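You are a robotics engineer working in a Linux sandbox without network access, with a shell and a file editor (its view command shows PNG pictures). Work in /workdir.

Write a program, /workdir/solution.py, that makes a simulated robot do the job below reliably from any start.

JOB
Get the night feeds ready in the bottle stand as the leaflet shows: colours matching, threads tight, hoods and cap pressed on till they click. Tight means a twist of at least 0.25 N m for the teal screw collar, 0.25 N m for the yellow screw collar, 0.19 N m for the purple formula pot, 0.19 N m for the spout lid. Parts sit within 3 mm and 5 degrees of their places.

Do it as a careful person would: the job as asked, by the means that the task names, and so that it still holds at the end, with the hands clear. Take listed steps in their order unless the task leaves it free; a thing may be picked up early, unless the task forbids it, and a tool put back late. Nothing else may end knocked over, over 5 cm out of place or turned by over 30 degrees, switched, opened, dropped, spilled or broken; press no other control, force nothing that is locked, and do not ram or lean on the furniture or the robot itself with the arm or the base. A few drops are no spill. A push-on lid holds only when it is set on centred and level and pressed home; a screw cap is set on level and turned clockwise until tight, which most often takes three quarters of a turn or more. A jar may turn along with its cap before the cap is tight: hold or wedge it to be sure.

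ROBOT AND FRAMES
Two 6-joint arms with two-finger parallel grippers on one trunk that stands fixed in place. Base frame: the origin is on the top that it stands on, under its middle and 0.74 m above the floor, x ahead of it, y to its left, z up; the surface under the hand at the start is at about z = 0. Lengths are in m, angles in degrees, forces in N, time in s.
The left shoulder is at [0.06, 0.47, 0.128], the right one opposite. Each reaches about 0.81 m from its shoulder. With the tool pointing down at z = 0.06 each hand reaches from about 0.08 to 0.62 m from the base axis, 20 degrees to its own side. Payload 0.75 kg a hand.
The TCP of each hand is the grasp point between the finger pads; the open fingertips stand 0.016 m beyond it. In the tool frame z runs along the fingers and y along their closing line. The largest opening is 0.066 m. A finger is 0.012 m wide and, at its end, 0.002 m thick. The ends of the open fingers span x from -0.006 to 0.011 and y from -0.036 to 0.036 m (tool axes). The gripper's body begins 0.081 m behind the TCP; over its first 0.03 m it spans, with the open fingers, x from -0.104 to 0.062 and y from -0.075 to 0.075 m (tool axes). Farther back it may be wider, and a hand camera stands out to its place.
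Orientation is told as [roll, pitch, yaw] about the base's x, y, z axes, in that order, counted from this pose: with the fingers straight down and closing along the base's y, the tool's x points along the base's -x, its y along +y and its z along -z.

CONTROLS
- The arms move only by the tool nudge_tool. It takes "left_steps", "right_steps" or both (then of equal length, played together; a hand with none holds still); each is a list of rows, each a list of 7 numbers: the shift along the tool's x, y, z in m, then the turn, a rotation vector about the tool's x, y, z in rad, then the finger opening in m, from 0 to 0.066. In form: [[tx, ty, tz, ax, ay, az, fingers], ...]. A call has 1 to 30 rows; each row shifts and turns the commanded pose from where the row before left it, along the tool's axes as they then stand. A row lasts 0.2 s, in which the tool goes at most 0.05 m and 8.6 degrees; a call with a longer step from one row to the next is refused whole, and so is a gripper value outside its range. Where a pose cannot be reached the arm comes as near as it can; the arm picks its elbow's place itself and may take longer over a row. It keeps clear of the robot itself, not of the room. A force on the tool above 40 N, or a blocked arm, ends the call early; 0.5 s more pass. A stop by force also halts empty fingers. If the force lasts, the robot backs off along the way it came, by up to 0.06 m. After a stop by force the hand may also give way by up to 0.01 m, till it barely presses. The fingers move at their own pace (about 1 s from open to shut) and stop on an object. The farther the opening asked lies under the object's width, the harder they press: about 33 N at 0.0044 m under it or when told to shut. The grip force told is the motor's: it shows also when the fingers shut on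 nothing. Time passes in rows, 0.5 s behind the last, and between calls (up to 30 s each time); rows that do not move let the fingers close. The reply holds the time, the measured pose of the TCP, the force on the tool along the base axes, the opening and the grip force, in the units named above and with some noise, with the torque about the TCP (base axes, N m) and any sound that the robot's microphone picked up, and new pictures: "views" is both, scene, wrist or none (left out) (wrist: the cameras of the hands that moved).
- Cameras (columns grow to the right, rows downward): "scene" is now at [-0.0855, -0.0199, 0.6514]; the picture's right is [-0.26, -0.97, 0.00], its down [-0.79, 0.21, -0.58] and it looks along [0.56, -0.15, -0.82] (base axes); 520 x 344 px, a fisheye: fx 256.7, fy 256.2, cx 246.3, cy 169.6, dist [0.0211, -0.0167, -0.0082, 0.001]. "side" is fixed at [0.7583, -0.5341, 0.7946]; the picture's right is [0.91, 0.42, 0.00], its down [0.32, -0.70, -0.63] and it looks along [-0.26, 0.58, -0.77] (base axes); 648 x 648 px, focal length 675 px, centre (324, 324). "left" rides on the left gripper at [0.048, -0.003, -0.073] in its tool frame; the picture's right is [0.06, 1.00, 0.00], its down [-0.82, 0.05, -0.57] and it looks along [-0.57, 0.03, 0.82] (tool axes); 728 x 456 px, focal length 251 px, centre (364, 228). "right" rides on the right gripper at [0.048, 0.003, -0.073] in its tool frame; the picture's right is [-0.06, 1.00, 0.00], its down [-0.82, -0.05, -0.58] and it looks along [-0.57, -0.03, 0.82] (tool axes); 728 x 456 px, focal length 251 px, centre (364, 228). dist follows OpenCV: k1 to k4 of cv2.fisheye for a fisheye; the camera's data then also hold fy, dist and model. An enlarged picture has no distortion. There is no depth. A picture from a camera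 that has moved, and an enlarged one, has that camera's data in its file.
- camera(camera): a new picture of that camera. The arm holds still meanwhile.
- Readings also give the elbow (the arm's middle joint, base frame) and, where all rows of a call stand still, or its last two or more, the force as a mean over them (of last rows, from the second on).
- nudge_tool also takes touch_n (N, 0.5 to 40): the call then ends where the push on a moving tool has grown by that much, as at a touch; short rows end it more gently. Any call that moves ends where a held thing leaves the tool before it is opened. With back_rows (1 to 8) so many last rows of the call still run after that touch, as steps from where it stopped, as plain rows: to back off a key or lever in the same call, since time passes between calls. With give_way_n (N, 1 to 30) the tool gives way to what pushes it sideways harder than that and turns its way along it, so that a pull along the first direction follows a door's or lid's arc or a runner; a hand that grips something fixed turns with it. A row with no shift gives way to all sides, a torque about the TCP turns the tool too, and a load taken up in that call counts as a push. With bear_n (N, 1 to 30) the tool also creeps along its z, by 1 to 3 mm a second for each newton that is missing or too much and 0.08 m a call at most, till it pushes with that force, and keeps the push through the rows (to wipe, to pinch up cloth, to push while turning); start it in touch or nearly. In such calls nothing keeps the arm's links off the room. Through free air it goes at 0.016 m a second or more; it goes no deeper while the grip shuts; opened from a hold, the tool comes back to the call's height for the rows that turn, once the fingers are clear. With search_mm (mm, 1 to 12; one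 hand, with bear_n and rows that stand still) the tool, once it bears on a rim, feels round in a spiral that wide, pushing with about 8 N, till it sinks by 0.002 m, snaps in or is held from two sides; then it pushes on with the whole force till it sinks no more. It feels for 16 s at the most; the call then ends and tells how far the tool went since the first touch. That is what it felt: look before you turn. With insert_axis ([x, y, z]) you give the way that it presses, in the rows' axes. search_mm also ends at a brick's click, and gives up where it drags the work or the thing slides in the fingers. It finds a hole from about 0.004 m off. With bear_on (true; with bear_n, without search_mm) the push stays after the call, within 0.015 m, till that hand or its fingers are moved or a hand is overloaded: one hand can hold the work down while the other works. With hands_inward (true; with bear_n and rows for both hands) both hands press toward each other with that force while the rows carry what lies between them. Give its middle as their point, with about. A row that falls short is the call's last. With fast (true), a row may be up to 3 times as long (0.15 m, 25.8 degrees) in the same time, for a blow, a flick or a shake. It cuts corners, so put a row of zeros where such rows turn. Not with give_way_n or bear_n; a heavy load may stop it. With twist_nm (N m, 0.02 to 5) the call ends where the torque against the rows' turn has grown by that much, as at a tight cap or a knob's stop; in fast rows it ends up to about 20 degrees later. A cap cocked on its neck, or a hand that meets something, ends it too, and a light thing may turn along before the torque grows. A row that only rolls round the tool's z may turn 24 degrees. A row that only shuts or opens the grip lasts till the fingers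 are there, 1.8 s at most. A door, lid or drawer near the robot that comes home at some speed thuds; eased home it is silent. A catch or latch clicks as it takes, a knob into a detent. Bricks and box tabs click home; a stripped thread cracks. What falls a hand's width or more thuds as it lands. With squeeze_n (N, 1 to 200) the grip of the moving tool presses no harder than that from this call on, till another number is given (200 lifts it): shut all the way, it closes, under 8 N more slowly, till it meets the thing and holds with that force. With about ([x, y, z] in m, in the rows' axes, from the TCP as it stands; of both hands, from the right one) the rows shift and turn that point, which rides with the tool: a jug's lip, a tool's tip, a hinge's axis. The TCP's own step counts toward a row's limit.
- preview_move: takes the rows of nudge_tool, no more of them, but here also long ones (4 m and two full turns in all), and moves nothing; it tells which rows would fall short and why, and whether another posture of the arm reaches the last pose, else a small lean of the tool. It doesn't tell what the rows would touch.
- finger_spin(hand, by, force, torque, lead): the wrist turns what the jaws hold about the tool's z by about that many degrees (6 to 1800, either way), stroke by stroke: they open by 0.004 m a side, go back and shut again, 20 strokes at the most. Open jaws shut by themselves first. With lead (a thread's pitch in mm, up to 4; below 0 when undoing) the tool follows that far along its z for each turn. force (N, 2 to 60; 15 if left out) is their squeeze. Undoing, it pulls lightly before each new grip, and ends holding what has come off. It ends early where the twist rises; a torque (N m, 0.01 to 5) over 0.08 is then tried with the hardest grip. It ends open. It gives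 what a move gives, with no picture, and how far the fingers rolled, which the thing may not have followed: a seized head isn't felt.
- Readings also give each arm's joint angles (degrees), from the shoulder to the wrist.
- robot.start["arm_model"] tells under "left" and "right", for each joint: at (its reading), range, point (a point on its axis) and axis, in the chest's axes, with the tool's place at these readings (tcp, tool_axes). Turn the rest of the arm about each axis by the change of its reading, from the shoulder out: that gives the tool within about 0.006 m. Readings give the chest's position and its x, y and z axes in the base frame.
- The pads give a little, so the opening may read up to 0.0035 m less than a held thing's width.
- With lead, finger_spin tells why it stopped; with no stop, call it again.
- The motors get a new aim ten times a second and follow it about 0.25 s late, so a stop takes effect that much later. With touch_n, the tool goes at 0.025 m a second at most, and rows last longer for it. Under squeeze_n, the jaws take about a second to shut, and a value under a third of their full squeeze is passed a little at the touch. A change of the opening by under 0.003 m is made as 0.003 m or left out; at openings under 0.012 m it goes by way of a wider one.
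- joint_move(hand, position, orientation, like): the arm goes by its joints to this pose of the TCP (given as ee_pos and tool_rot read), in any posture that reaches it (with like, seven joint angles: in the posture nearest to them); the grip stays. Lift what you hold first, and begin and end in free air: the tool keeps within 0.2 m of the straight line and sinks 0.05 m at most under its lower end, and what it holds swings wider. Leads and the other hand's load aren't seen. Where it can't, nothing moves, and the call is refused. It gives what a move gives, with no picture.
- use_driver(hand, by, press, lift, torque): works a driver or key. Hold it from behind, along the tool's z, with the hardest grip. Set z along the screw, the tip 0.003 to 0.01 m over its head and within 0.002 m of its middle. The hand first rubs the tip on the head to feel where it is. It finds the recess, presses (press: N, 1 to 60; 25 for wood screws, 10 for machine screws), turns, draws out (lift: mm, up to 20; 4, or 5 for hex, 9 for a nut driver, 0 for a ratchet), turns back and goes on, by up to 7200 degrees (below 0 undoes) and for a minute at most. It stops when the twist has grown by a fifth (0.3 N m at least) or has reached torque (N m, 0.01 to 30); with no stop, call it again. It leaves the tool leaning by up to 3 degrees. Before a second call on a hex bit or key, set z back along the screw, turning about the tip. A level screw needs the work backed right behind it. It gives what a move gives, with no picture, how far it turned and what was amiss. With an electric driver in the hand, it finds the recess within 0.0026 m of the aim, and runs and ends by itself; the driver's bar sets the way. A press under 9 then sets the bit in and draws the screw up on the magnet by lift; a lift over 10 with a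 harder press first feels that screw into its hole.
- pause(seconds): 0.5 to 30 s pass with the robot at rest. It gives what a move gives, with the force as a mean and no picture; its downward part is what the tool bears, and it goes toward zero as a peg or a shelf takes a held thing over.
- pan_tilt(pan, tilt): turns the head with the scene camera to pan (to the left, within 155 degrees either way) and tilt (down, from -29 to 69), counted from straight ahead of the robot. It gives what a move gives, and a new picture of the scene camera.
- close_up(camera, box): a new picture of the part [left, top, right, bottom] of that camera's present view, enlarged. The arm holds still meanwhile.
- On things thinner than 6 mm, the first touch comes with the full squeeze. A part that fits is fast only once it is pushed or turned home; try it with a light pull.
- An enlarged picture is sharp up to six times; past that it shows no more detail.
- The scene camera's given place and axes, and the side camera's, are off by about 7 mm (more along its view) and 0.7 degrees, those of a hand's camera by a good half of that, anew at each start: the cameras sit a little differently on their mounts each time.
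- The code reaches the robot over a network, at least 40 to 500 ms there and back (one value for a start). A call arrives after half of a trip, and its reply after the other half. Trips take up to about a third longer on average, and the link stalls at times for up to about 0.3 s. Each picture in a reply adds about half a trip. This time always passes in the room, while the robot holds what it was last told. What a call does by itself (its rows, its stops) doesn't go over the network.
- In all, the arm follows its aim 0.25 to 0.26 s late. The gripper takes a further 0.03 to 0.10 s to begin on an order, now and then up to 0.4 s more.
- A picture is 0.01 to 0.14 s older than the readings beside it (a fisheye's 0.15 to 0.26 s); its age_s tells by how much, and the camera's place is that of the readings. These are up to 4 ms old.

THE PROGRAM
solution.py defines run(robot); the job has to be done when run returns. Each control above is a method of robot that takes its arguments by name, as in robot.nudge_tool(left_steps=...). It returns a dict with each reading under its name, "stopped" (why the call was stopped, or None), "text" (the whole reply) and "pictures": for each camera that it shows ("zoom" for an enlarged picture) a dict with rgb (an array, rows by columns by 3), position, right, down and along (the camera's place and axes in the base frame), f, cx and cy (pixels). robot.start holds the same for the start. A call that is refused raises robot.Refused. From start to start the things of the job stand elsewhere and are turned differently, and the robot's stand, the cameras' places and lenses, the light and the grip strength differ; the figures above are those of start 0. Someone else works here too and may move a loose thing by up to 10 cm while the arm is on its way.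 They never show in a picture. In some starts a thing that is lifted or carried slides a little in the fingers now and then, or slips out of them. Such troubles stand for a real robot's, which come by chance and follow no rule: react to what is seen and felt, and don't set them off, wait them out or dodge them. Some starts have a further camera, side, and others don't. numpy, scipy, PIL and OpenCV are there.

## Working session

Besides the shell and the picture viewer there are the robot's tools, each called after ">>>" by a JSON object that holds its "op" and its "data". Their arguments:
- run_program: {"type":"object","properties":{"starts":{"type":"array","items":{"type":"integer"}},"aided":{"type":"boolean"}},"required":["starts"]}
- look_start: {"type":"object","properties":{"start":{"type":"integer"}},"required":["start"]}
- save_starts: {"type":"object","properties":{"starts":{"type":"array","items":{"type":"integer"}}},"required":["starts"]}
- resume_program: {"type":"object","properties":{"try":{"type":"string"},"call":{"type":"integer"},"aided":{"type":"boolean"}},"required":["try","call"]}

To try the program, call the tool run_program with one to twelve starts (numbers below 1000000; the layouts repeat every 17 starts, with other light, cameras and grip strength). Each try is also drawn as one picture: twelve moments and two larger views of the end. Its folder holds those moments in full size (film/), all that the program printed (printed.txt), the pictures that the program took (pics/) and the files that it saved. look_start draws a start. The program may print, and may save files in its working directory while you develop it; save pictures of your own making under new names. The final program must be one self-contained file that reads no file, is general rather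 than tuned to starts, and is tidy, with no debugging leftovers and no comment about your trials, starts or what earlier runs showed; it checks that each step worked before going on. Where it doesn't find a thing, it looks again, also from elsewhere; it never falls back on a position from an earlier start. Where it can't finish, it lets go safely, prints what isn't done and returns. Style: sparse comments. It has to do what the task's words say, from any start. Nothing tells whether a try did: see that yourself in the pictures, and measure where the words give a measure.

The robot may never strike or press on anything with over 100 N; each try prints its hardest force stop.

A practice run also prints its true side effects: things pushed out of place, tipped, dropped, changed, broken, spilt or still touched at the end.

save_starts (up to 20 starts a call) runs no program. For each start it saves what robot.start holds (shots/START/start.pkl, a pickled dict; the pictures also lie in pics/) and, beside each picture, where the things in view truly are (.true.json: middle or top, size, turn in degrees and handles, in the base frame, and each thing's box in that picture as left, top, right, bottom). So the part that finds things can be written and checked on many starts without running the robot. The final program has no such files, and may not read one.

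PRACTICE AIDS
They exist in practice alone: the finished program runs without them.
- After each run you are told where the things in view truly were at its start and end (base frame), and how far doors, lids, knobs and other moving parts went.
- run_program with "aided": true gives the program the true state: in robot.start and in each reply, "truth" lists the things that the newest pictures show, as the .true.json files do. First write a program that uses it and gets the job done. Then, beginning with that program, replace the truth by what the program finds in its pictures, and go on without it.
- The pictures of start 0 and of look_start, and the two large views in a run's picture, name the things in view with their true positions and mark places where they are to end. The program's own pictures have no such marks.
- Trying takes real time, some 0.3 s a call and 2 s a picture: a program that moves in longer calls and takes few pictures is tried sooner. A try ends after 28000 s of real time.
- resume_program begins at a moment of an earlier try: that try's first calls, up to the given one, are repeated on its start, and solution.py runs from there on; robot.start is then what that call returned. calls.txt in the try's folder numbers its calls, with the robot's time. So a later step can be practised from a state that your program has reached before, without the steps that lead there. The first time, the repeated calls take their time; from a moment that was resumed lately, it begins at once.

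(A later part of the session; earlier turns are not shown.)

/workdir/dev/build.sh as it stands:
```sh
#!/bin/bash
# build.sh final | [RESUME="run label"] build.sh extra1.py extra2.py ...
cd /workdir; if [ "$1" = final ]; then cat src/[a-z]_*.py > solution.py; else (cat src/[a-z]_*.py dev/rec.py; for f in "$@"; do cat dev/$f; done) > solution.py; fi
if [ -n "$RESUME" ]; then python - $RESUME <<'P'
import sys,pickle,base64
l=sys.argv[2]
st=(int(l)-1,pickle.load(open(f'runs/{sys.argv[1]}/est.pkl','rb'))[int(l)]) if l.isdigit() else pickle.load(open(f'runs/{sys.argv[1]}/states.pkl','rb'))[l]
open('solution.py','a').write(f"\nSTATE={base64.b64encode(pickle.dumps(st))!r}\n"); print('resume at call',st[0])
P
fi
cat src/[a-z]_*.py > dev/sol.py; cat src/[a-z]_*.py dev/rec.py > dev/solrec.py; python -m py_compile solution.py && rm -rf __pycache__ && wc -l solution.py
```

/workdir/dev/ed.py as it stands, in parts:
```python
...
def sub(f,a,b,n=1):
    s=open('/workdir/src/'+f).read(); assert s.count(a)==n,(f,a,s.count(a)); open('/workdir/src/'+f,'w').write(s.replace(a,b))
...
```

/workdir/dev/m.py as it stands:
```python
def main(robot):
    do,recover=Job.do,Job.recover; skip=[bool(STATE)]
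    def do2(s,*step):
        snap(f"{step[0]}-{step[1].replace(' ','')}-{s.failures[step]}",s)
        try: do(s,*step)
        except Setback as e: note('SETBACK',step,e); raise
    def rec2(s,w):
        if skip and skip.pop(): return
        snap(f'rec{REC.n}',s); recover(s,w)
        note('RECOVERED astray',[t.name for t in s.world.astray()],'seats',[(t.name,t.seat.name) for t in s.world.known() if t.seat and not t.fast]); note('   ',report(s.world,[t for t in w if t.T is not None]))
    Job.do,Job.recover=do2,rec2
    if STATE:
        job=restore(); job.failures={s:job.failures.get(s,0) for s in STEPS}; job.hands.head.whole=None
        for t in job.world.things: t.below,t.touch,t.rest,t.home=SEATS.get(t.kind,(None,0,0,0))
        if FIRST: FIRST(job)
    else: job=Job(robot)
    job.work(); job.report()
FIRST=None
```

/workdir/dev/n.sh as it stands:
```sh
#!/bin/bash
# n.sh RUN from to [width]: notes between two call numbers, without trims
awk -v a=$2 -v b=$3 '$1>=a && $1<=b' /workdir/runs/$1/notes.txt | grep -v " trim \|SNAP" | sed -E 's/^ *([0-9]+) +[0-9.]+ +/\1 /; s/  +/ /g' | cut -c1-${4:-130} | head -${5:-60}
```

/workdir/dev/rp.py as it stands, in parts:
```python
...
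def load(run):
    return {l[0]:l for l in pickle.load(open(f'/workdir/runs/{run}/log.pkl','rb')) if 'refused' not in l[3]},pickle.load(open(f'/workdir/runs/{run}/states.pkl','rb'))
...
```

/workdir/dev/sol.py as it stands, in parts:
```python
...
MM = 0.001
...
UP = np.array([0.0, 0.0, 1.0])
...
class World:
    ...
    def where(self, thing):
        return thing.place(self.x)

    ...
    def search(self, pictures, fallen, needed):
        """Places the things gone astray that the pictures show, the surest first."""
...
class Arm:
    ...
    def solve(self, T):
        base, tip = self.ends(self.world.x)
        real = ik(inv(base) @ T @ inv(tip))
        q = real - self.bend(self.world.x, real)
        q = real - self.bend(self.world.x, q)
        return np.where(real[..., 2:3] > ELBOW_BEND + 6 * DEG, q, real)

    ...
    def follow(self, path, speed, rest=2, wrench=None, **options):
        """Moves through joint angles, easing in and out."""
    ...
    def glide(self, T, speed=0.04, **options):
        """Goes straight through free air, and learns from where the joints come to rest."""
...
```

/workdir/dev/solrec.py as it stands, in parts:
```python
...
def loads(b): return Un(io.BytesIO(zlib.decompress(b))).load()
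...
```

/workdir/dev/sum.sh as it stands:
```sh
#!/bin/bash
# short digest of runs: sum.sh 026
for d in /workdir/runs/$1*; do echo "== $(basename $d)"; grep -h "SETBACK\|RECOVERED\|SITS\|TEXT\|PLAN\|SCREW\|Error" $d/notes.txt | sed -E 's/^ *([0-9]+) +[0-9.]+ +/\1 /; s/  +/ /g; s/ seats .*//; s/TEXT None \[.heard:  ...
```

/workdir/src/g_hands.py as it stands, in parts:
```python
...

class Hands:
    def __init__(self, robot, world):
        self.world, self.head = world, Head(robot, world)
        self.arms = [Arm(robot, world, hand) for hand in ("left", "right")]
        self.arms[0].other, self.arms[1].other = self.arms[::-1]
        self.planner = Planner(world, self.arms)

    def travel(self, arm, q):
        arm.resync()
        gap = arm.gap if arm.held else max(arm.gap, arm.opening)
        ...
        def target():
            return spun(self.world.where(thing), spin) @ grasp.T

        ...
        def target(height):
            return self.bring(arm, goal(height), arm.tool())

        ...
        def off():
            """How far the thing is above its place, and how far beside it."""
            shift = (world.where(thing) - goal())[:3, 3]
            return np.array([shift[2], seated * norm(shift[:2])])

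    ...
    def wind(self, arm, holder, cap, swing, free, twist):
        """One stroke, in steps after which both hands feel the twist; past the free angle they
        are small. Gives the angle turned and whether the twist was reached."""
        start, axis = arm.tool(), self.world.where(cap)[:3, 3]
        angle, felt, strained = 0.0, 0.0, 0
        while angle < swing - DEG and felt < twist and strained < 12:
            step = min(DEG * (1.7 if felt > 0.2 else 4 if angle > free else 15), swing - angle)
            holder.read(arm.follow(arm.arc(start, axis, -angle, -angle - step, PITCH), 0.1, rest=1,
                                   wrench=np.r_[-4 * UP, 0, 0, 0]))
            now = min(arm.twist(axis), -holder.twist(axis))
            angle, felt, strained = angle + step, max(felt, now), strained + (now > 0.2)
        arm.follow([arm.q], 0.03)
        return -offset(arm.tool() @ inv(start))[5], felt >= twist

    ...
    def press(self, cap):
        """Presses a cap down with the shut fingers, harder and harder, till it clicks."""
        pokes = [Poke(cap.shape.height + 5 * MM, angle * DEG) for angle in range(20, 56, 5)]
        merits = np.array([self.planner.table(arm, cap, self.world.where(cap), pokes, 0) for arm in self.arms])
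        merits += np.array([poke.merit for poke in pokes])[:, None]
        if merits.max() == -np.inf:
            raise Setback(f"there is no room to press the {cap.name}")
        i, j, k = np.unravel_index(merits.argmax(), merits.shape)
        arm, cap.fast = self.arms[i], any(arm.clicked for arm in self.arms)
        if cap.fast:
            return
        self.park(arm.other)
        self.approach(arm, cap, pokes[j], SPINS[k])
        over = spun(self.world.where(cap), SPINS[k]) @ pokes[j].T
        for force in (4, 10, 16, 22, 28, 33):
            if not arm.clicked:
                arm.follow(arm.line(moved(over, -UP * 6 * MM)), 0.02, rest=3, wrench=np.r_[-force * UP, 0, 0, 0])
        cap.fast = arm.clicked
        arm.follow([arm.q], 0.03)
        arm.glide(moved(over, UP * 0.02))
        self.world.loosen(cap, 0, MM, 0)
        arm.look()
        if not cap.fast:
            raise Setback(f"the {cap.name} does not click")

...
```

```bash
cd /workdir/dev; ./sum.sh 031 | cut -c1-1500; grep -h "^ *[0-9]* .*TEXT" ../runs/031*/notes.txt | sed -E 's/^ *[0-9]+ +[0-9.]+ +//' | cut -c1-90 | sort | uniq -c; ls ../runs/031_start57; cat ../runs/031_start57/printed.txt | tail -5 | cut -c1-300
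```

```text
== 031_start53
26 RECOVERED astray []|26:bottle r30 w40 24|=[0.6 -1.0 0.1] 0.1|49:bottle r60 w40 19|=[-0.8 -1.3 -0.0] 0|79:vent r65 w23 20|79:vent r100 w42 stop 5|79:vent r100 w42 stop 5|79:vent r70 w23 19|79:vent r65 w23 20|=[0.4 -0.7 31.6] 0.2|106:vent r100 w42 stop 2|128:vent l45 w23 flip 19|=[0.5 0.1 32.4] 0.3|160:teat r30 w31 22|160:teat r30 w31 stop 14|160:teat r25 w31 22|160:teat r30 w31 stop 14|160:teat r30 w31 22|=[-0.6 -0.8 69.4] 0.1|192:teat r30 w31 stop 14|215:teat l25 w31 18|=[-0.6 -0.0 69.5] 0.3|240:bottle l35 w54 24|262:collar l30 w55 19|=[-0.7 -0.0 93.8] 0.9|SCREW 37.0 [r80, 136), l35, 16)] 120|419:bottle l35 w55 24|=[-0.8 0.4 0.3] 0.2|445:bottle r35 w54 24|469:collar l30 w55 20|474 SETBACK ('teal', 'collar') the teal collar is not where it was|479 RECOVERED astray []|479:collar l30 w55 20|=[0.2 0.1 94.3] 0.6|SCREW 37.0 [r60, 84), l35, 312)] 96|651:bottle r35 w54 24|=[0.7 0.8 -0.2] 0.2|677:hood l40 w56 21|=[0.2 -0.6 11.9] 1.8|715 <snap>|718:hood l35 w56 22|=[-0.0 0.1 12.2] 0.7|756 <snap>|759:base pot r30 w54 stop 12|784:base pot l55 w54 15|=[1.6 -0.3 -0.2] 0.3|810:base pot l60 w54 14|834:top pot l25 w54 23|=[0.5 -1.8 37.6] 0.6|SCREW 31.0 [r60, 56), l35, 280)] 88|994:lid l30 w21 24|1009 TEXT stopped in row 22 (left hand): the held thing left the tool; the commanded pose is now the measured one ['stopped in row 22 (left hand): the|1009 SETBACK ('pink', 'lid') the left arm stopped in row 22 (left hand): the held thing left the tool|1016 RECOVERED astray []|1016:lid l40 w21 24|=
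== 031_start54
26 RECOVERED astray []|26:bottle r30 w40 24|=[-0.1 0.6 0.0] 0.1|52:bottle r65 w40 18|=[0.4 -1.9 -0.0] 0.1|81:vent r80 w23 15|81:vent r70 w23 17|81:vent r35 w23 24|81:vent r80 w23 stop 12|81:vent r35 w23 24|=[-0.3 0.1 31.1] 0.4|103:vent r70 w23 flip 11|=[0.8 0.3 30.6] 1.2|129:teat r25 w31 22|129:teat r30 w31 stop 14|129:teat r30 w31 22|129:teat r30 w31 stop 14|129:teat r25 w31 22|=[-0.3 0.7 70.0] 0.7|157:teat r30 w31 stop 14|180:teat l25 w31 18|=[-0.2 0.3 70.2] 0.3|205:bottle l35 w54 24|229:collar l30 w55 20|=[0.3 0.3 93.8] 0.8|SCREW 37.0 [r80, 16), l35, 264)] 120|382:bottle l35 w54 24|=[0.6 -0.4 0.2] 0.2|409:bottle r35 w54 24|434:collar l30 w55 20|=[0.0 0.1 94.2] 0.4|SCREW 37.0 [r60, 72), l35, 300)] 96|601:bottle r35 w54 24|=[0.2 -0.4 -0.3] 0.2|630:hood l40 w56 20|=[0.3 -0.1 12.8] 1.4|668 <snap>|671:hood l35 w56 22|=[0.2 0.2 11.7] 0.6|709 <snap>|712:base pot r30 w54 stop 11|739:base pot l60 w54 14|=[1.5 -0.1 -0.8] 1.3|765:base pot l60 w54 13|787:top pot l25 w54 23|=[0.4 -1.8 38.0] 0.3|SCREW 31.0 [l60, 232), r35, 88)] 80|955:lid l30 w21 24|=[-0.1 0.3 47.0] 0.8|SCREW 37.0 [r60, 68), l40, 300)] 104|1117:base pot l35 w21 23|=[-0.3 0.1 -0.0] 0.3|1146:cap l25 w28 22|=[-0.2 -0.1 29.6] 0.6|1179 <snap>|1187 RECOVERED astray []
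== 031_start55
26 RECOVERED astray []|26:bottle r30 w40 24|=[0.1 -0.6 -0.1] 0.1|51:bottle r60 w40 18|=[-0.6 -0.8 0.1] 0|78:vent r35 w23 25|78:vent r70 w23 16|78:vent r65 w23 19|78:vent r70 w23 16|78:vent r35 w23 25|=[-0.4 -0.1 31.6] 0.2|106:vent r70 w23 16|=[-0.2 -1.5 31.4] 0.5|130:teat r25 w31 21|130:teat r30 w31 stop 14|130:teat r25 w31 21|130:teat r30 w31 stop 14|130:teat r25 w31 21|=[0.4 -0.6 69.8] 0.6|159:teat r30 w31 stop 14|180:teat l30 w31 18|=[0.2 -0.0 69.9] 0.7|207:bottle l30 w54 23|230:collar l30 w55 20|=[-0.2 0.1 93.9] 0.7|SCREW 37.0 [r60, 124), l35, 352)] 96|389:bottle l35 w55 24|=[-0.5 -0.5 0.4] 0.2|416:bottle r35 w54 24|439:collar l30 w55 20|=[0.5 -0.1 94.5] 0.6|SCREW 37.0 [r60, 76), l35, 304)] 96|617:bottle r35 w54 24|=[0.7 1.1 -0.3] 0.1|646:hood l45 w56 20|=[0.1 -0.2 11.9] 0.4|687 <snap>|690:hood l35 w56 22|=[0.1 0.2 11.8] 0.7|730 <snap>|733:base pot r25 w54 stop 12|757:base pot l55 w54 15|=[0.5 -0.2 -0.5] 0.4|785:base pot l55 w54 15|807:top pot l25 w54 23|=[0.2 -1.6 38.1] 0.3|SCREW 31.0 [l60, 224), r35, 88)] 88|978:lid l30 w21 24|=[0.1 0.1 46.1] 0.4|SCREW 37.0 [r60, 64), l40, 296)] 104|1138:base pot l35 w21 23|=[0.3 0.5 -0.2] 0.4|1165:cap l35 w28 21|=[0.2 -0.7 29.1] 0.4|1200 <snap>|1208 RECOVERED astray []
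== 031_start57
26 RECOVERED astray []|26:bottle r30 w40 24|=[1.2 -0.1 0.1] 0|50:bottle r55 w40 20|=[0.3 -0.6 0.1] 0|76:vent r80 w23 flip 14|76:vent r65 w23 19|76:vent r35 w23 25|76:vent r100 w42 stop 14|76:vent r35 w23 25|=[-1.2 0.0 31.6] 0.4|100:vent r100 w42 stop 14|123:vent l35 w23 23|=[-0.4 -0.3 31.5] 0.3|154:teat r25 w31 22|154:teat r55 w31 16|154:teat r30 w31 22|154:teat r55 w31 16|154:teat r30 w31 22|=[1.0 0.7 69.8] 0.4|181:teat r55 w31 15|=[0.1 -0.1 70.2] 0.6|205:bottle l30 w54 23|235:collar l25 w55 20|=[-0.5 -0.5 93.8] 0.9|SCREW 37.0 [r80, 124), l35, 12)] 120|391:bottle l35 w55 24|=[0.3 0.5 0.2] 0.2|419:bottle r35 w54 24|443:collar l30 w55 20|=[0.6 0.4 94.0] 0.7|SCREW 37.0 [r60, 68), l35, 296)] 96|602:bottle r35 w54 24|=[0.3 -0.6 0.2] 0.1|633:hood l45 w56 20|=[0.3 -1.0 11.2] 0.9|671 <snap>|674:hood l35 w56 22|=[0.1 -0.2 11.7] 0.8|714 <snap>|717:base pot r25 w54 stop 8|741:base pot l55 w54 11|=[-1.5 1.0 0.0] 0.2|771:base pot l50 w54 13|795:top pot l20 w54 23|=[0.4 -1.5 38.4] 0.8|SCREW 31.0 [r60, 56), l35, 280)] 88|961:lid l25 w21 24|=[-1.0 1.9 46.9] 0.2|SCREW 36.0 [r60, 56), l35, 284)] 92|1122:base pot l35 w21 23|=[0.0 -0.4 0.1] 0.2|1149:cap l25 w28 21|=[0.6 -0.1 30.1] 0.9|1187 <snap>|1195 RECOVERED astray []
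     12 TEXT None ['heard: snap']
      1 TEXT stopped in row 22 (left hand): the held thing left the tool; the commanded pose is no
calls.txt
est.pkl
film
film.png
log.pkl
notes.txt
pics
printed.txt
solution.py
states.pkl
The night feeds are ready.
```

View /workdir/runs/031_start57/film.png

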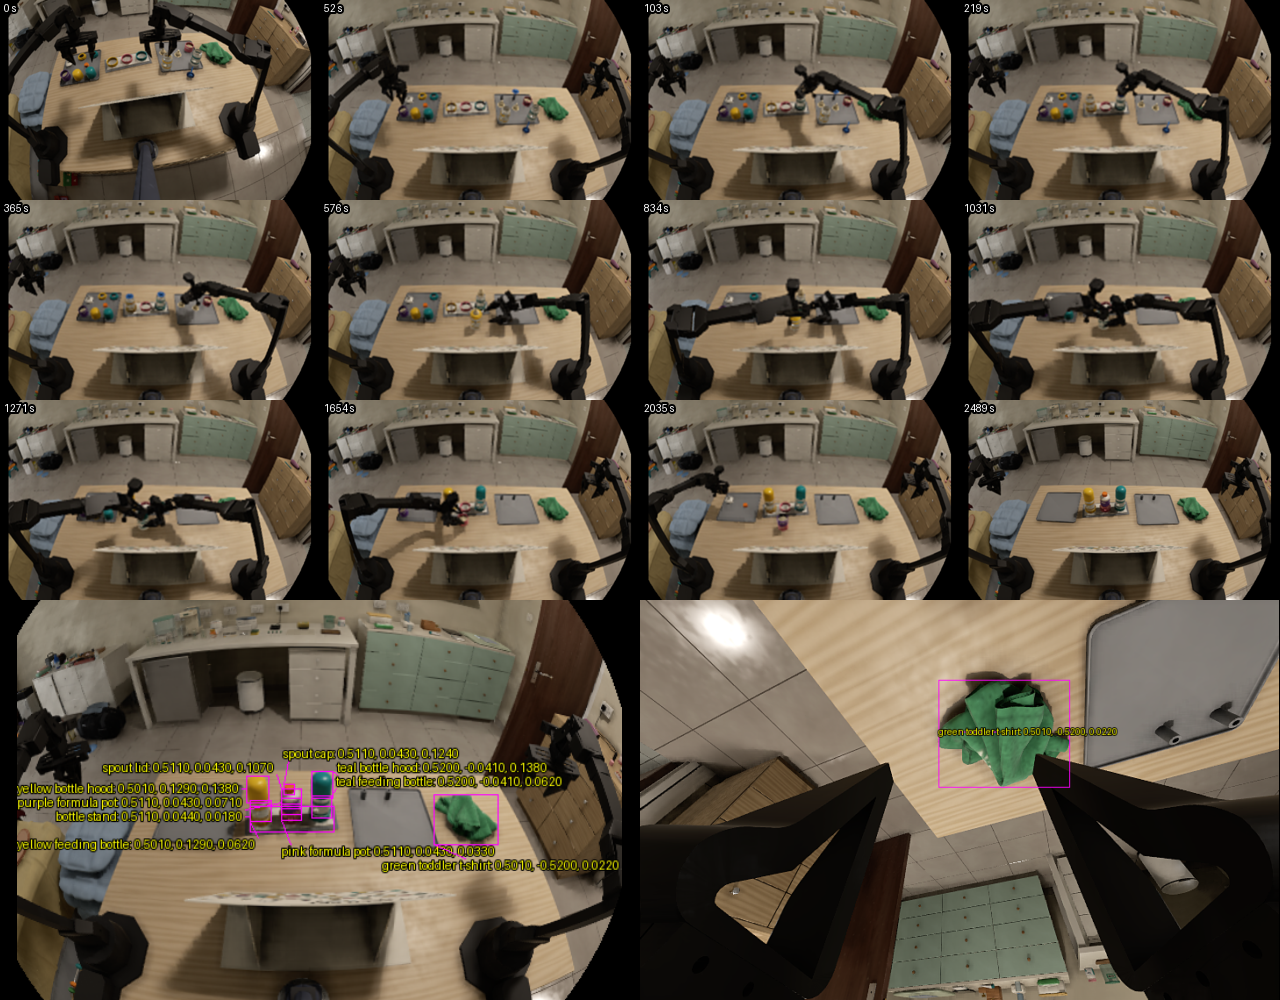

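```bash
cd /workdir/dev; ./n.sh 031_start57 752 780 130 60 | grep -v watch; awk '$1>=755 && $1<=778' ../runs/031_start57/notes.txt | grep " trim " | cut -c1-130; ./n.sh 031_start57 1133 1149 130 60 | grep -v watch
```

```text
752 glide 30.0 left [1.5 0.3 0.4] f [-0.6 0.6 -6.3]
753 look pot s0.82/198 t0.8 [379.6 0.0 50.8] | ring s0.84/41 t0.2 [503.7 34.5 22.0] 
757 look pot s0.76/166 t0.7 [504.5 34.2 63.2] | ring s0.79/103 t0.2 [503.6 34.5 22.0] 
758 glide 5.5 left [0.2 1.0 1.4] f [-3.6 7.3 1.6]
759 look pot s0.77/167 t0.6 [503.2 33.5 56.3] | ring s0.76/97 t0.2 [503.7 34.5 22.0] 
762 glide 8.9 left [-0.6 0.3 -2.5] f [0.3 -0.1 4.0]
763 look pot s0.71/157 t0.4 [504.7 33.9 50.4] | ring s0.76/79 t0.2 [503.7 34.5 22.0] 
764 stroke 1 off [-1.0 2.2 -13.5] f [4.0 -2.4 3.5] -0.09 -0.02 0.0525
765 look pot s0.83/118 t0.5 [504.3 35.2 37.1] | ring s0.80/106 t0.2 [503.6 34.5 22.0] 
766 stroke 1 off [-1.4 0.5 -4.3] f [-0.1 3.6 7.2] -0.15 -0.03 0.0525
767 look pot s0.84/111 t0.5 [502.0 35.8 33.0] | ring s0.77/109 t0.2 [503.6 34.5 22.0] 
769 look pot s0.78/152 t0.0 [502.6 35.4 33.4] | ring s0.76/103 t0.2 [503.6 34.5 22.0] 
770 glide 60.0 left [0.8 -0.9 0.3] f [6.5 -11.0 -3.2]
771 look pot s0.73/58 t0.0 [502.1 35.5 33.2] | ring s0.77/71 t0.2 [503.6 34.5 22.0] 
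771 SITS pink base pot [-1.5 1.0 0.0] 0.2
771 PLAN pink base pot left 50 w54 13.0
774 look pot s0.75/57 t0.0 [501.9 35.4 33.1] 
775 glide 30.4 left [0.2 -1.5 -0.6] f [-7.0 10.7 0.9]
776 look pot s0.67/75 t0.0 [501.9 35.3 33.1] 
777 glide 30.4 left [0.8 0.2 -0.0] f [-7.7 11.2 1.3]
778 look pot s0.73/137 t0.0 [502.2 35.4 33.1] 
779 grip 0.043 {'squeeze_n': 25} 0.0528 24.4
780 glide 31.6 left [0.4 -1.1 1.2] f [-1.0 0.6 -5.7]
 761 1608.1   trim [0.5 1.1 1.4] [0.5 -0.0 0.0] -> [-0.2 0.3 1.1] [0.2 -0.0 -0.1] [0 0 0 1 1 1]
1133 grip 0.009800000000000003 {'squeeze_n': 25} 0.0195 24.3
1134 glide 30.0 left [1.3 -1.5 5.6] f [0.7 0.2 -6.7]
1135 look pot s0.83/23 t0.7 [371.4 50.3 45.8] | ring s0.77/97 t0.2 [501.1 35.8 21.9] 
1138 look pot UNSEEN s0.00/18 t0.7 [499.2 35.0 63.3] | ring UNSEEN s0.00/1 t0.2 [501.1 35.8 21.9] 
1139 glide 5.6 left [0.4 0.2 2.7] f [13.4 -17.8 1.9]
1140 look pot UNSEEN s0.00/14 t0.4 [499.6 36.1 55.5] | ring UNSEEN s0.00/3 t0.2 [501.0 35.8 21.9] 
1143 glide 8.4 left [0.4 0.1 2.5] f [13.2 -17.3 1.5]
1144 glide 14.1 left [-0.1 -0.2 -1.6] f [11.1 -15.9 2.0]
1145 look pot UNSEEN s0.00/4 t0.8 [501.9 35.1 33.0] | ring UNSEEN s0.87/11 t0.3 [500.9 35.9 21.9] 
1147 look pot UNSEEN s0.00/2 t0.0 [501.1 35.5 33.3] | ring UNSEEN s0.00/9 t0.3 [501.0 35.9 21.9] 
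1148 glide 60.0 left [0.8 -0.5 -0.7] f [1.3 -0.2 -4.7]
1149 look pot UNSEEN s0.00/4 t0.0 [501.0 35.4 33.2] | ring UNSEEN s0.86/14 t0.3 [500.9 35.9 21.9] 
1149 SITS pink base pot [0.0 -0.4 0.1] 0.2
1149 PLAN orange cap left 25 w28 21.0
```

```bash
cd /workdir/dev; cat > ring.py <<'E'
import sys,pickle,numpy as np
sys.path.insert(0,'.'); import solrec as S
class R: pass
S.REC=R()
est=pickle.load(open(f'/workdir/runs/{sys.argv[1]}/est.pkl','rb')); last=None
for n in sorted(est):
    if not int(sys.argv[2])<=n<=int(sys.argv[3]): continue
    o=S.loads(est[n]); o=o[0] if isinstance(o,tuple) else o; w=o.world
    p=np.array([w.where(t)[:2,3] for t in w.things if t.kind=='ring' and t.T is not None])*1000
    if len(p)==3 and (last is None or np.abs(p-last).max()>1.0): print(n,p.ravel().round(1)); last=p
E
python ring.py 031_start57 26 1195 | head -20; ./n.sh 031_start57 779 795 130 60 | grep -v watch
```

```text
29 [510.2 -50.1 501.9 34.0 493.6 118.1]
41 [511.3 -49.5 502.8 34.7 494.5 119.0]
396 [512.3 -50.1 503.6 34.6 495.3 119.3]
769 [512.4 -50.2 503.7 34.5 494.0 120.2]
820 [512.3 -50.1 501.0 36.0 493.0 120.2]
779 grip 0.043 {'squeeze_n': 25} 0.0528 24.4
780 glide 31.6 left [0.4 -1.1 1.2] f [-1.0 0.6 -5.7]
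781 look pot s0.71/152 t0.3 [502.5 35.1 64.5] 
785 look pot s0.80/178 t0.5 [382.6 43.3 49.7] 
787 glide 25.3 left [1.8 -0.6 1.7] f [1.4 -0.3 2.3]
788 look pot s0.82/178 t0.5 [378.2 40.8 23.9] 
790 glide 6.6 left [-0.2 0.9 -2.6] f [1.4 -0.6 4.2]
791 look pot s0.81/178 t0.4 [380.1 38.4 21.6] 
793 look pot s0.80/220 t0.0 [380.3 37.7 21.1] 
794 glide 60.0 left [-0.9 0.6 -1.0] f [6.3 -6.3 -4.4]
795 look pot s0.75/114 t0.0 [380.5 37.6 20.9] 
795 PLAN purple top pot left 20 w54 23.0
```

```bash
cd /workdir/dev; grep -n "SEATS" -A8 ../src/b_shapes.py | cut -c1-160; python - <<'E'
import glob,re
for d in sorted(glob.glob('/workdir/runs/0[23][901]_*')):
    if not d.split('/')[-1][:3] in ('029','030','031'): continue
    cur=None; out=[]; screw=False
    for l in open(d+'/notes.txt'):
        m=re.match(r' *(\d+) +[\d.]+ +(\w+) (.*)',l)
        if not m: continue
        n,k,r=m.groups()
        if k=='PLAN': cur=r.split(' l')[0].split(' r')[0].split()[-1]; screw=False
        if k in('SCREW','PRESS'): screw=True
        if k=='stroke' and not screw:
            o=re.search(r'off \[([^\]]*)\]',r).group(1).split(); out.append(f"{n}{cur[:4]}:{(float(o[0])**2+float(o[1])**2)**.5:.1f}/{float(o[2]):.0f}")
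    print(d[-7:],' '.join(out[:14]))
E
```

```text
118:SEATS = {kind: (below, touch * MM, rest * MM, home * MM) for kind, below, touch, rest, home in [
119-    ("bottle", "ring", 19.6, 0, 0), ("vent", "bottle", 38, 31.5, 31.5), ("teat", "vent", 81, 71, 71),
120-    ("collar", "bottle", 105, 94, 88), ("hood", "collar", 19, 12.3, 11.2),
121-    ("base pot", "ring", 19.6, 0, 0), ("top pot", "base pot", 42, 38, 34),
122-    ("lid", "top pot", 50, 46, 42), ("cap", "lid", 38, 30, 28)]}
123-PITCH = 3 * MM
124-
125-# Windows of hue (middle, half width), saturation and brightness, with the trays at grey 110.
126-COLOURS = {
start34 155teat:1.1/-10 180teat:1.2/-8 394bott:2.0/-10 396bott:0.5/-6
start35 252coll:3.0/0
start39 76bott:1.8/-18 182teat:0.2/-10 663hood:1.0/-3 847bott:0.7/-1
start43 989whit:5.2/-0 1198pot:1.9/0
start39 193teat:1.4/-0 207teat:96.8/-44 209teat:2.4/-1 229teat:9.5/-8 231teat:3.7/-7 233teat:0.4/24 253teat:8.4/-9 255teat:31.6/-13 257teat:8.5/-8 259teat:4.5/8 279teat:5.1/-6 281teat:5.0/1 292teat:1.8/-0 304teat:0.6/-0
start44 100vent:4.6/0 111vent:1.0/-4 113vent:2.1/2 125vent:1.3/1 133vent:0.7/-0 217teat:1.9/-9
start48 170vent:1.9/0 307coll:2.8/-4 309coll:2.1/-4 820pot:1.9/-16
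start49 69bott:1.4/-16 125vent:1.8/1 253coll:4.7/-8
start53 
start54 
start55 
start57 71bott:1.7/-20 764pot:2.4/-14 766pot:1.5/-4
```

```bash
cd /workdir/dev; for a in "031_start57 66 71" "030_start49 64 69" "029_start39 71 76" "029_start34 150 155" "029_start34 389 394" "030_start49 248 253" "030_start44 212 217"; do ./n.sh $a 70 | grep glide | tail -1; done; grep -n "for depth in" -A22 ../src/g_hands.py | head -24
```

```text
69 glide 9.7 left [-0.4 -0.5 -4.8] f [15.4 18.6 -0.7]
67 glide 9.3 left [0.6 -0.3 -2.8] f [2.3 1.1 2.7]
74 glide 8.9 left [0.5 -1.2 -2.8] f [13.5 13.8 -0.6]
153 glide 8.6 left [0.9 1.1 -3.1] f [12.4 11.4 3.5]
392 glide 9.3 left [-1.0 2.0 -2.8] f [1.2 -1.1 6.8]
251 glide 8.7 left [-1.3 2.1 -2.6] f [2.5 -2.0 7.3]
215 glide 10.7 left [0.1 -0.4 -3.4] f [11.0 10.8 0.9]
201:            for depth in [rim - 5 * MM] * (rim > 9 * MM) + [-2 * MM]:
202-                arm.glide(target(depth), 0.025)
203-                if off()[0] > depth + 2.5 * MM:
204-                    break
205-            before = math.inf
206-            while True:
207-                if seated and place.kind != "ring":
208-                    world.loosen(place.root(), 0.7 * MM, 0, 0.1 * DEG)
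209-                self.check_hold(arm)
210-                above, beside = off()
211-                if above < 3 * MM and above + beside < (3 if before == math.inf else 4.5) * MM:
212-                    return
213-                if above > before - 2 * MM:
214-                    break
215-                before, down = above, target(max(above - 8 * MM, 0))
216-                arm.follow([arm.solve(down)], 0.025, wrench=np.r_[-3 * UP, 0, 0, 0])
217-        raise Setback(f"the {thing.name} does not go down")
218-
219-    def goal(self, thing, place):
220-        return along(self.world.where(place), thing.rest) if isinstance(place, Thing) else place
221-
222-    def free_spots(self, thing, near):
223-        """Places on the bare table, those that are roomy and near first."""
```

```bash
cd /workdir/dev; python - <<'E'
from ed import *
sub('g_hands.py','''            for depth in [rim - 5 * MM] * (rim > 9 * MM) + [-2 * MM]:
                arm.glide(target(depth), 0.025)
                if off()[0] > depth + 2.5 * MM:
''','''            for depth in [rim - 6.5 * MM] * (rim > 9 * MM) + [-2 * MM]:
                arm.glide(target(depth), 0.025)
                if off()[0] > depth + 4 * MM:
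''')
sub('g_hands.py','''                before, down = above, target(max(above - 8 * MM, 0))
                arm.follow([arm.solve(down)], 0.025, wrench=np.r_[-3 * UP, 0, 0, 0])
''','''                before = above
                if 8 * MM < above < rim - 1.5 * MM:
                    arm.glide(target(-2 * MM), 0.025)
                else:
                    arm.follow([arm.solve(target(max(above - 8 * MM, 0)))], 0.025, wrench=downward(3))
''')
sub('g_hands.py','wrench=np.r_[-4 * UP, 0, 0, 0]','wrench=downward(4)')
sub('g_hands.py','wrench=np.r_[-3 * UP, 0, 0, 0]','wrench=downward(3)')
sub('g_hands.py','wrench=np.r_[-force * UP, 0, 0, 0]','wrench=downward(force)')
sub('g_hands.py','''class Hands:
''','''def downward(force):
    return np.r_[-force * UP, 0, 0, 0]


class Hands:
''')
E
cat ../src/c_vision.py | sed -n 1,269p | grep -n "def \|^class " ; grep -n "score\|sighting =\|\.sitting" ../src/d_world.py ../src/g_hands.py | grep "thing.score\|peg.score\|thing.sighting\|sitting"; ./n.sh 031_start53 1004 1040 140 | grep -v watch | head -30
```

```text
11:def fingers(points, gap):
15:def ramp(x):
19:class Picture:
20:    def __init__(self, data, camera):
33:    def view(self, x):
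36:    def project(self, points):
39:    def rays(self, uv):
42:    def inside(self, uv, margin=0):
45:    def sample(self, layer, uv):
52:    def likeness(self, colour):
62:    def cover_fingers(self, mount, gap):
69:    def cover_spheres(self, centres, radii):
76:    def hidden(self, points):
80:    def pixel_rates(self, points, normals):
85:    def normals(self, points, tangents):
90:def white_balance(pictures):
105:def find_mount(picture, nominal, gap):
134:def nearest_hits(rays, bodies):
149:def in_view(picture, shape, A):
154:class Outline:
157:    def __init__(self, picture, thing, A, others):
174:    def candidates(self, reach):
192:    def best_shift(self, spread):
204:class Sighting:
208:    def __init__(self, picture, thing, guess, spread, others):
238:    def rates(self, picture, points, normals):
243:def match_colour(picture, thing, A, others, reach):
251:    def grid(n):
../src/d_world.py:214:            thing.sighting = sighting
../src/d_world.py:340:            thing.score = score
../src/d_world.py:389:                peg.score, T = max(found, key=lambda c: c[0])
../src/g_hands.py:304:        self.sitting = inv(self.world.where(seat)) @ self.world.where(thing)
1005 grip 0.009800000000000003 {'squeeze_n': 25} 0.0187 21.4
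1006 glide 30.0 left [0.7 -0.4 -0.3] f [0.5 0.4 -6.0]
1007 look lid s0.83/113 t0.4 [565.5 414.8 53.3] | pot UNSEEN s0.80/112 t0.1 [380.8 44.0 60.1] 
1009 TEXT stopped in row 22 (left hand): the held thing left the tool; the commanded pose is now the measured one ['stopped in row 22 (left 
1009 SETBACK ('pink', 'lid') the left arm stopped in row 22 (left hand): the held thing left the tool
1010 grip 0.0408 {} 0.0411 0.0
1016 RECOVERED astray [] seats [('teal bottle', 'teal ring'), ('yellow bottle', 'yellow ring')]
1016 pot UNSEEN s0.79/63 t0.0 [381.1 43.6 21.5] | lid UNSEEN s0.82/92 t30.5 [378.3 42.8 102.3]
1016 PLAN white lid left 40 w21 24.0
1019 look lid s0.83/100 t30.4 [380.5 43.0 99.6] | pot UNSEEN s0.23/48 t0.1 [381.0 43.4 60.0] MISSED purple top pot
1020 glide 30.9 left [-1.1 -0.3 0.1] f [1.6 -1.7 3.4]
1021 look lid s0.85/123 t30.3 [380.6 43.0 99.4] | pot UNSEEN s0.38/27 t0.1 [381.0 43.3 60.1] MISSED purple top pot
1022 glide 29.9 left [0.0 -0.5 -0.5] f [1.2 -0.9 3.6]
1023 look lid s0.83/158 t30.2 [380.6 43.0 99.4] | pot UNSEEN s0.16/69 t0.1 [380.9 43.3 60.1] MISSED purple top pot
1024 grip 0.009800000000000003 {'squeeze_n': 25} 0.0187 22.2
1025 glide 30.0 left [1.7 0.6 -2.4] f [-1.6 2.6 -4.7]
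1026 look lid s0.83/124 t29.6 [378.4 42.4 131.4] | pot s0.84/85 t0.7 [378.9 43.2 60.4] 
1029 look lid s0.77/122 t0.9 [377.7 42.7 131.6] | pot s0.79/51 t0.9 [378.9 43.5 60.1] 
1030 glide 22.6 left [0.4 -0.7 -1.6] f [0.1 -1.5 3.9]
1031 look lid s0.77/124 t0.9 [378.5 44.7 110.8] | pot s0.65/83 t0.8 [378.9 43.7 59.9] 
1033 glide 12.5 left [-0.6 1.6 -1.8] f [0.5 0.2 4.5]
1034 look lid s0.80/126 t0.6 [378.6 42.8 99.7] | pot s0.49/85 t0.9 [379.0 43.4 60.0] 
1036 look lid s0.84/160 t0.2 [379.5 44.1 99.4] | pot s0.47/86 t1.0 [379.3 43.6 60.0] 
1037 glide 60.1 left [-0.6 0.5 0.6] f [6.5 -7.9 -0.5]
1038 look lid s0.81/101 t0.1 [379.5 44.3 99.5] | pot s0.62/56 t1.1 [379.4 44.0 59.9] 
1038 SITS white lid [0.5 -0.2 45.6] 1.1
1038 SCREW white lid 36.0 [('left', 60, 220), ('right', 45, 88)] 104
```

```bash
cd /workdir/dev; ./build.sh m.py; python -m pyflakes sol.py 2>&1 | head
```

```text
2160 solution.py
python3.13: No module named pyflakes
```

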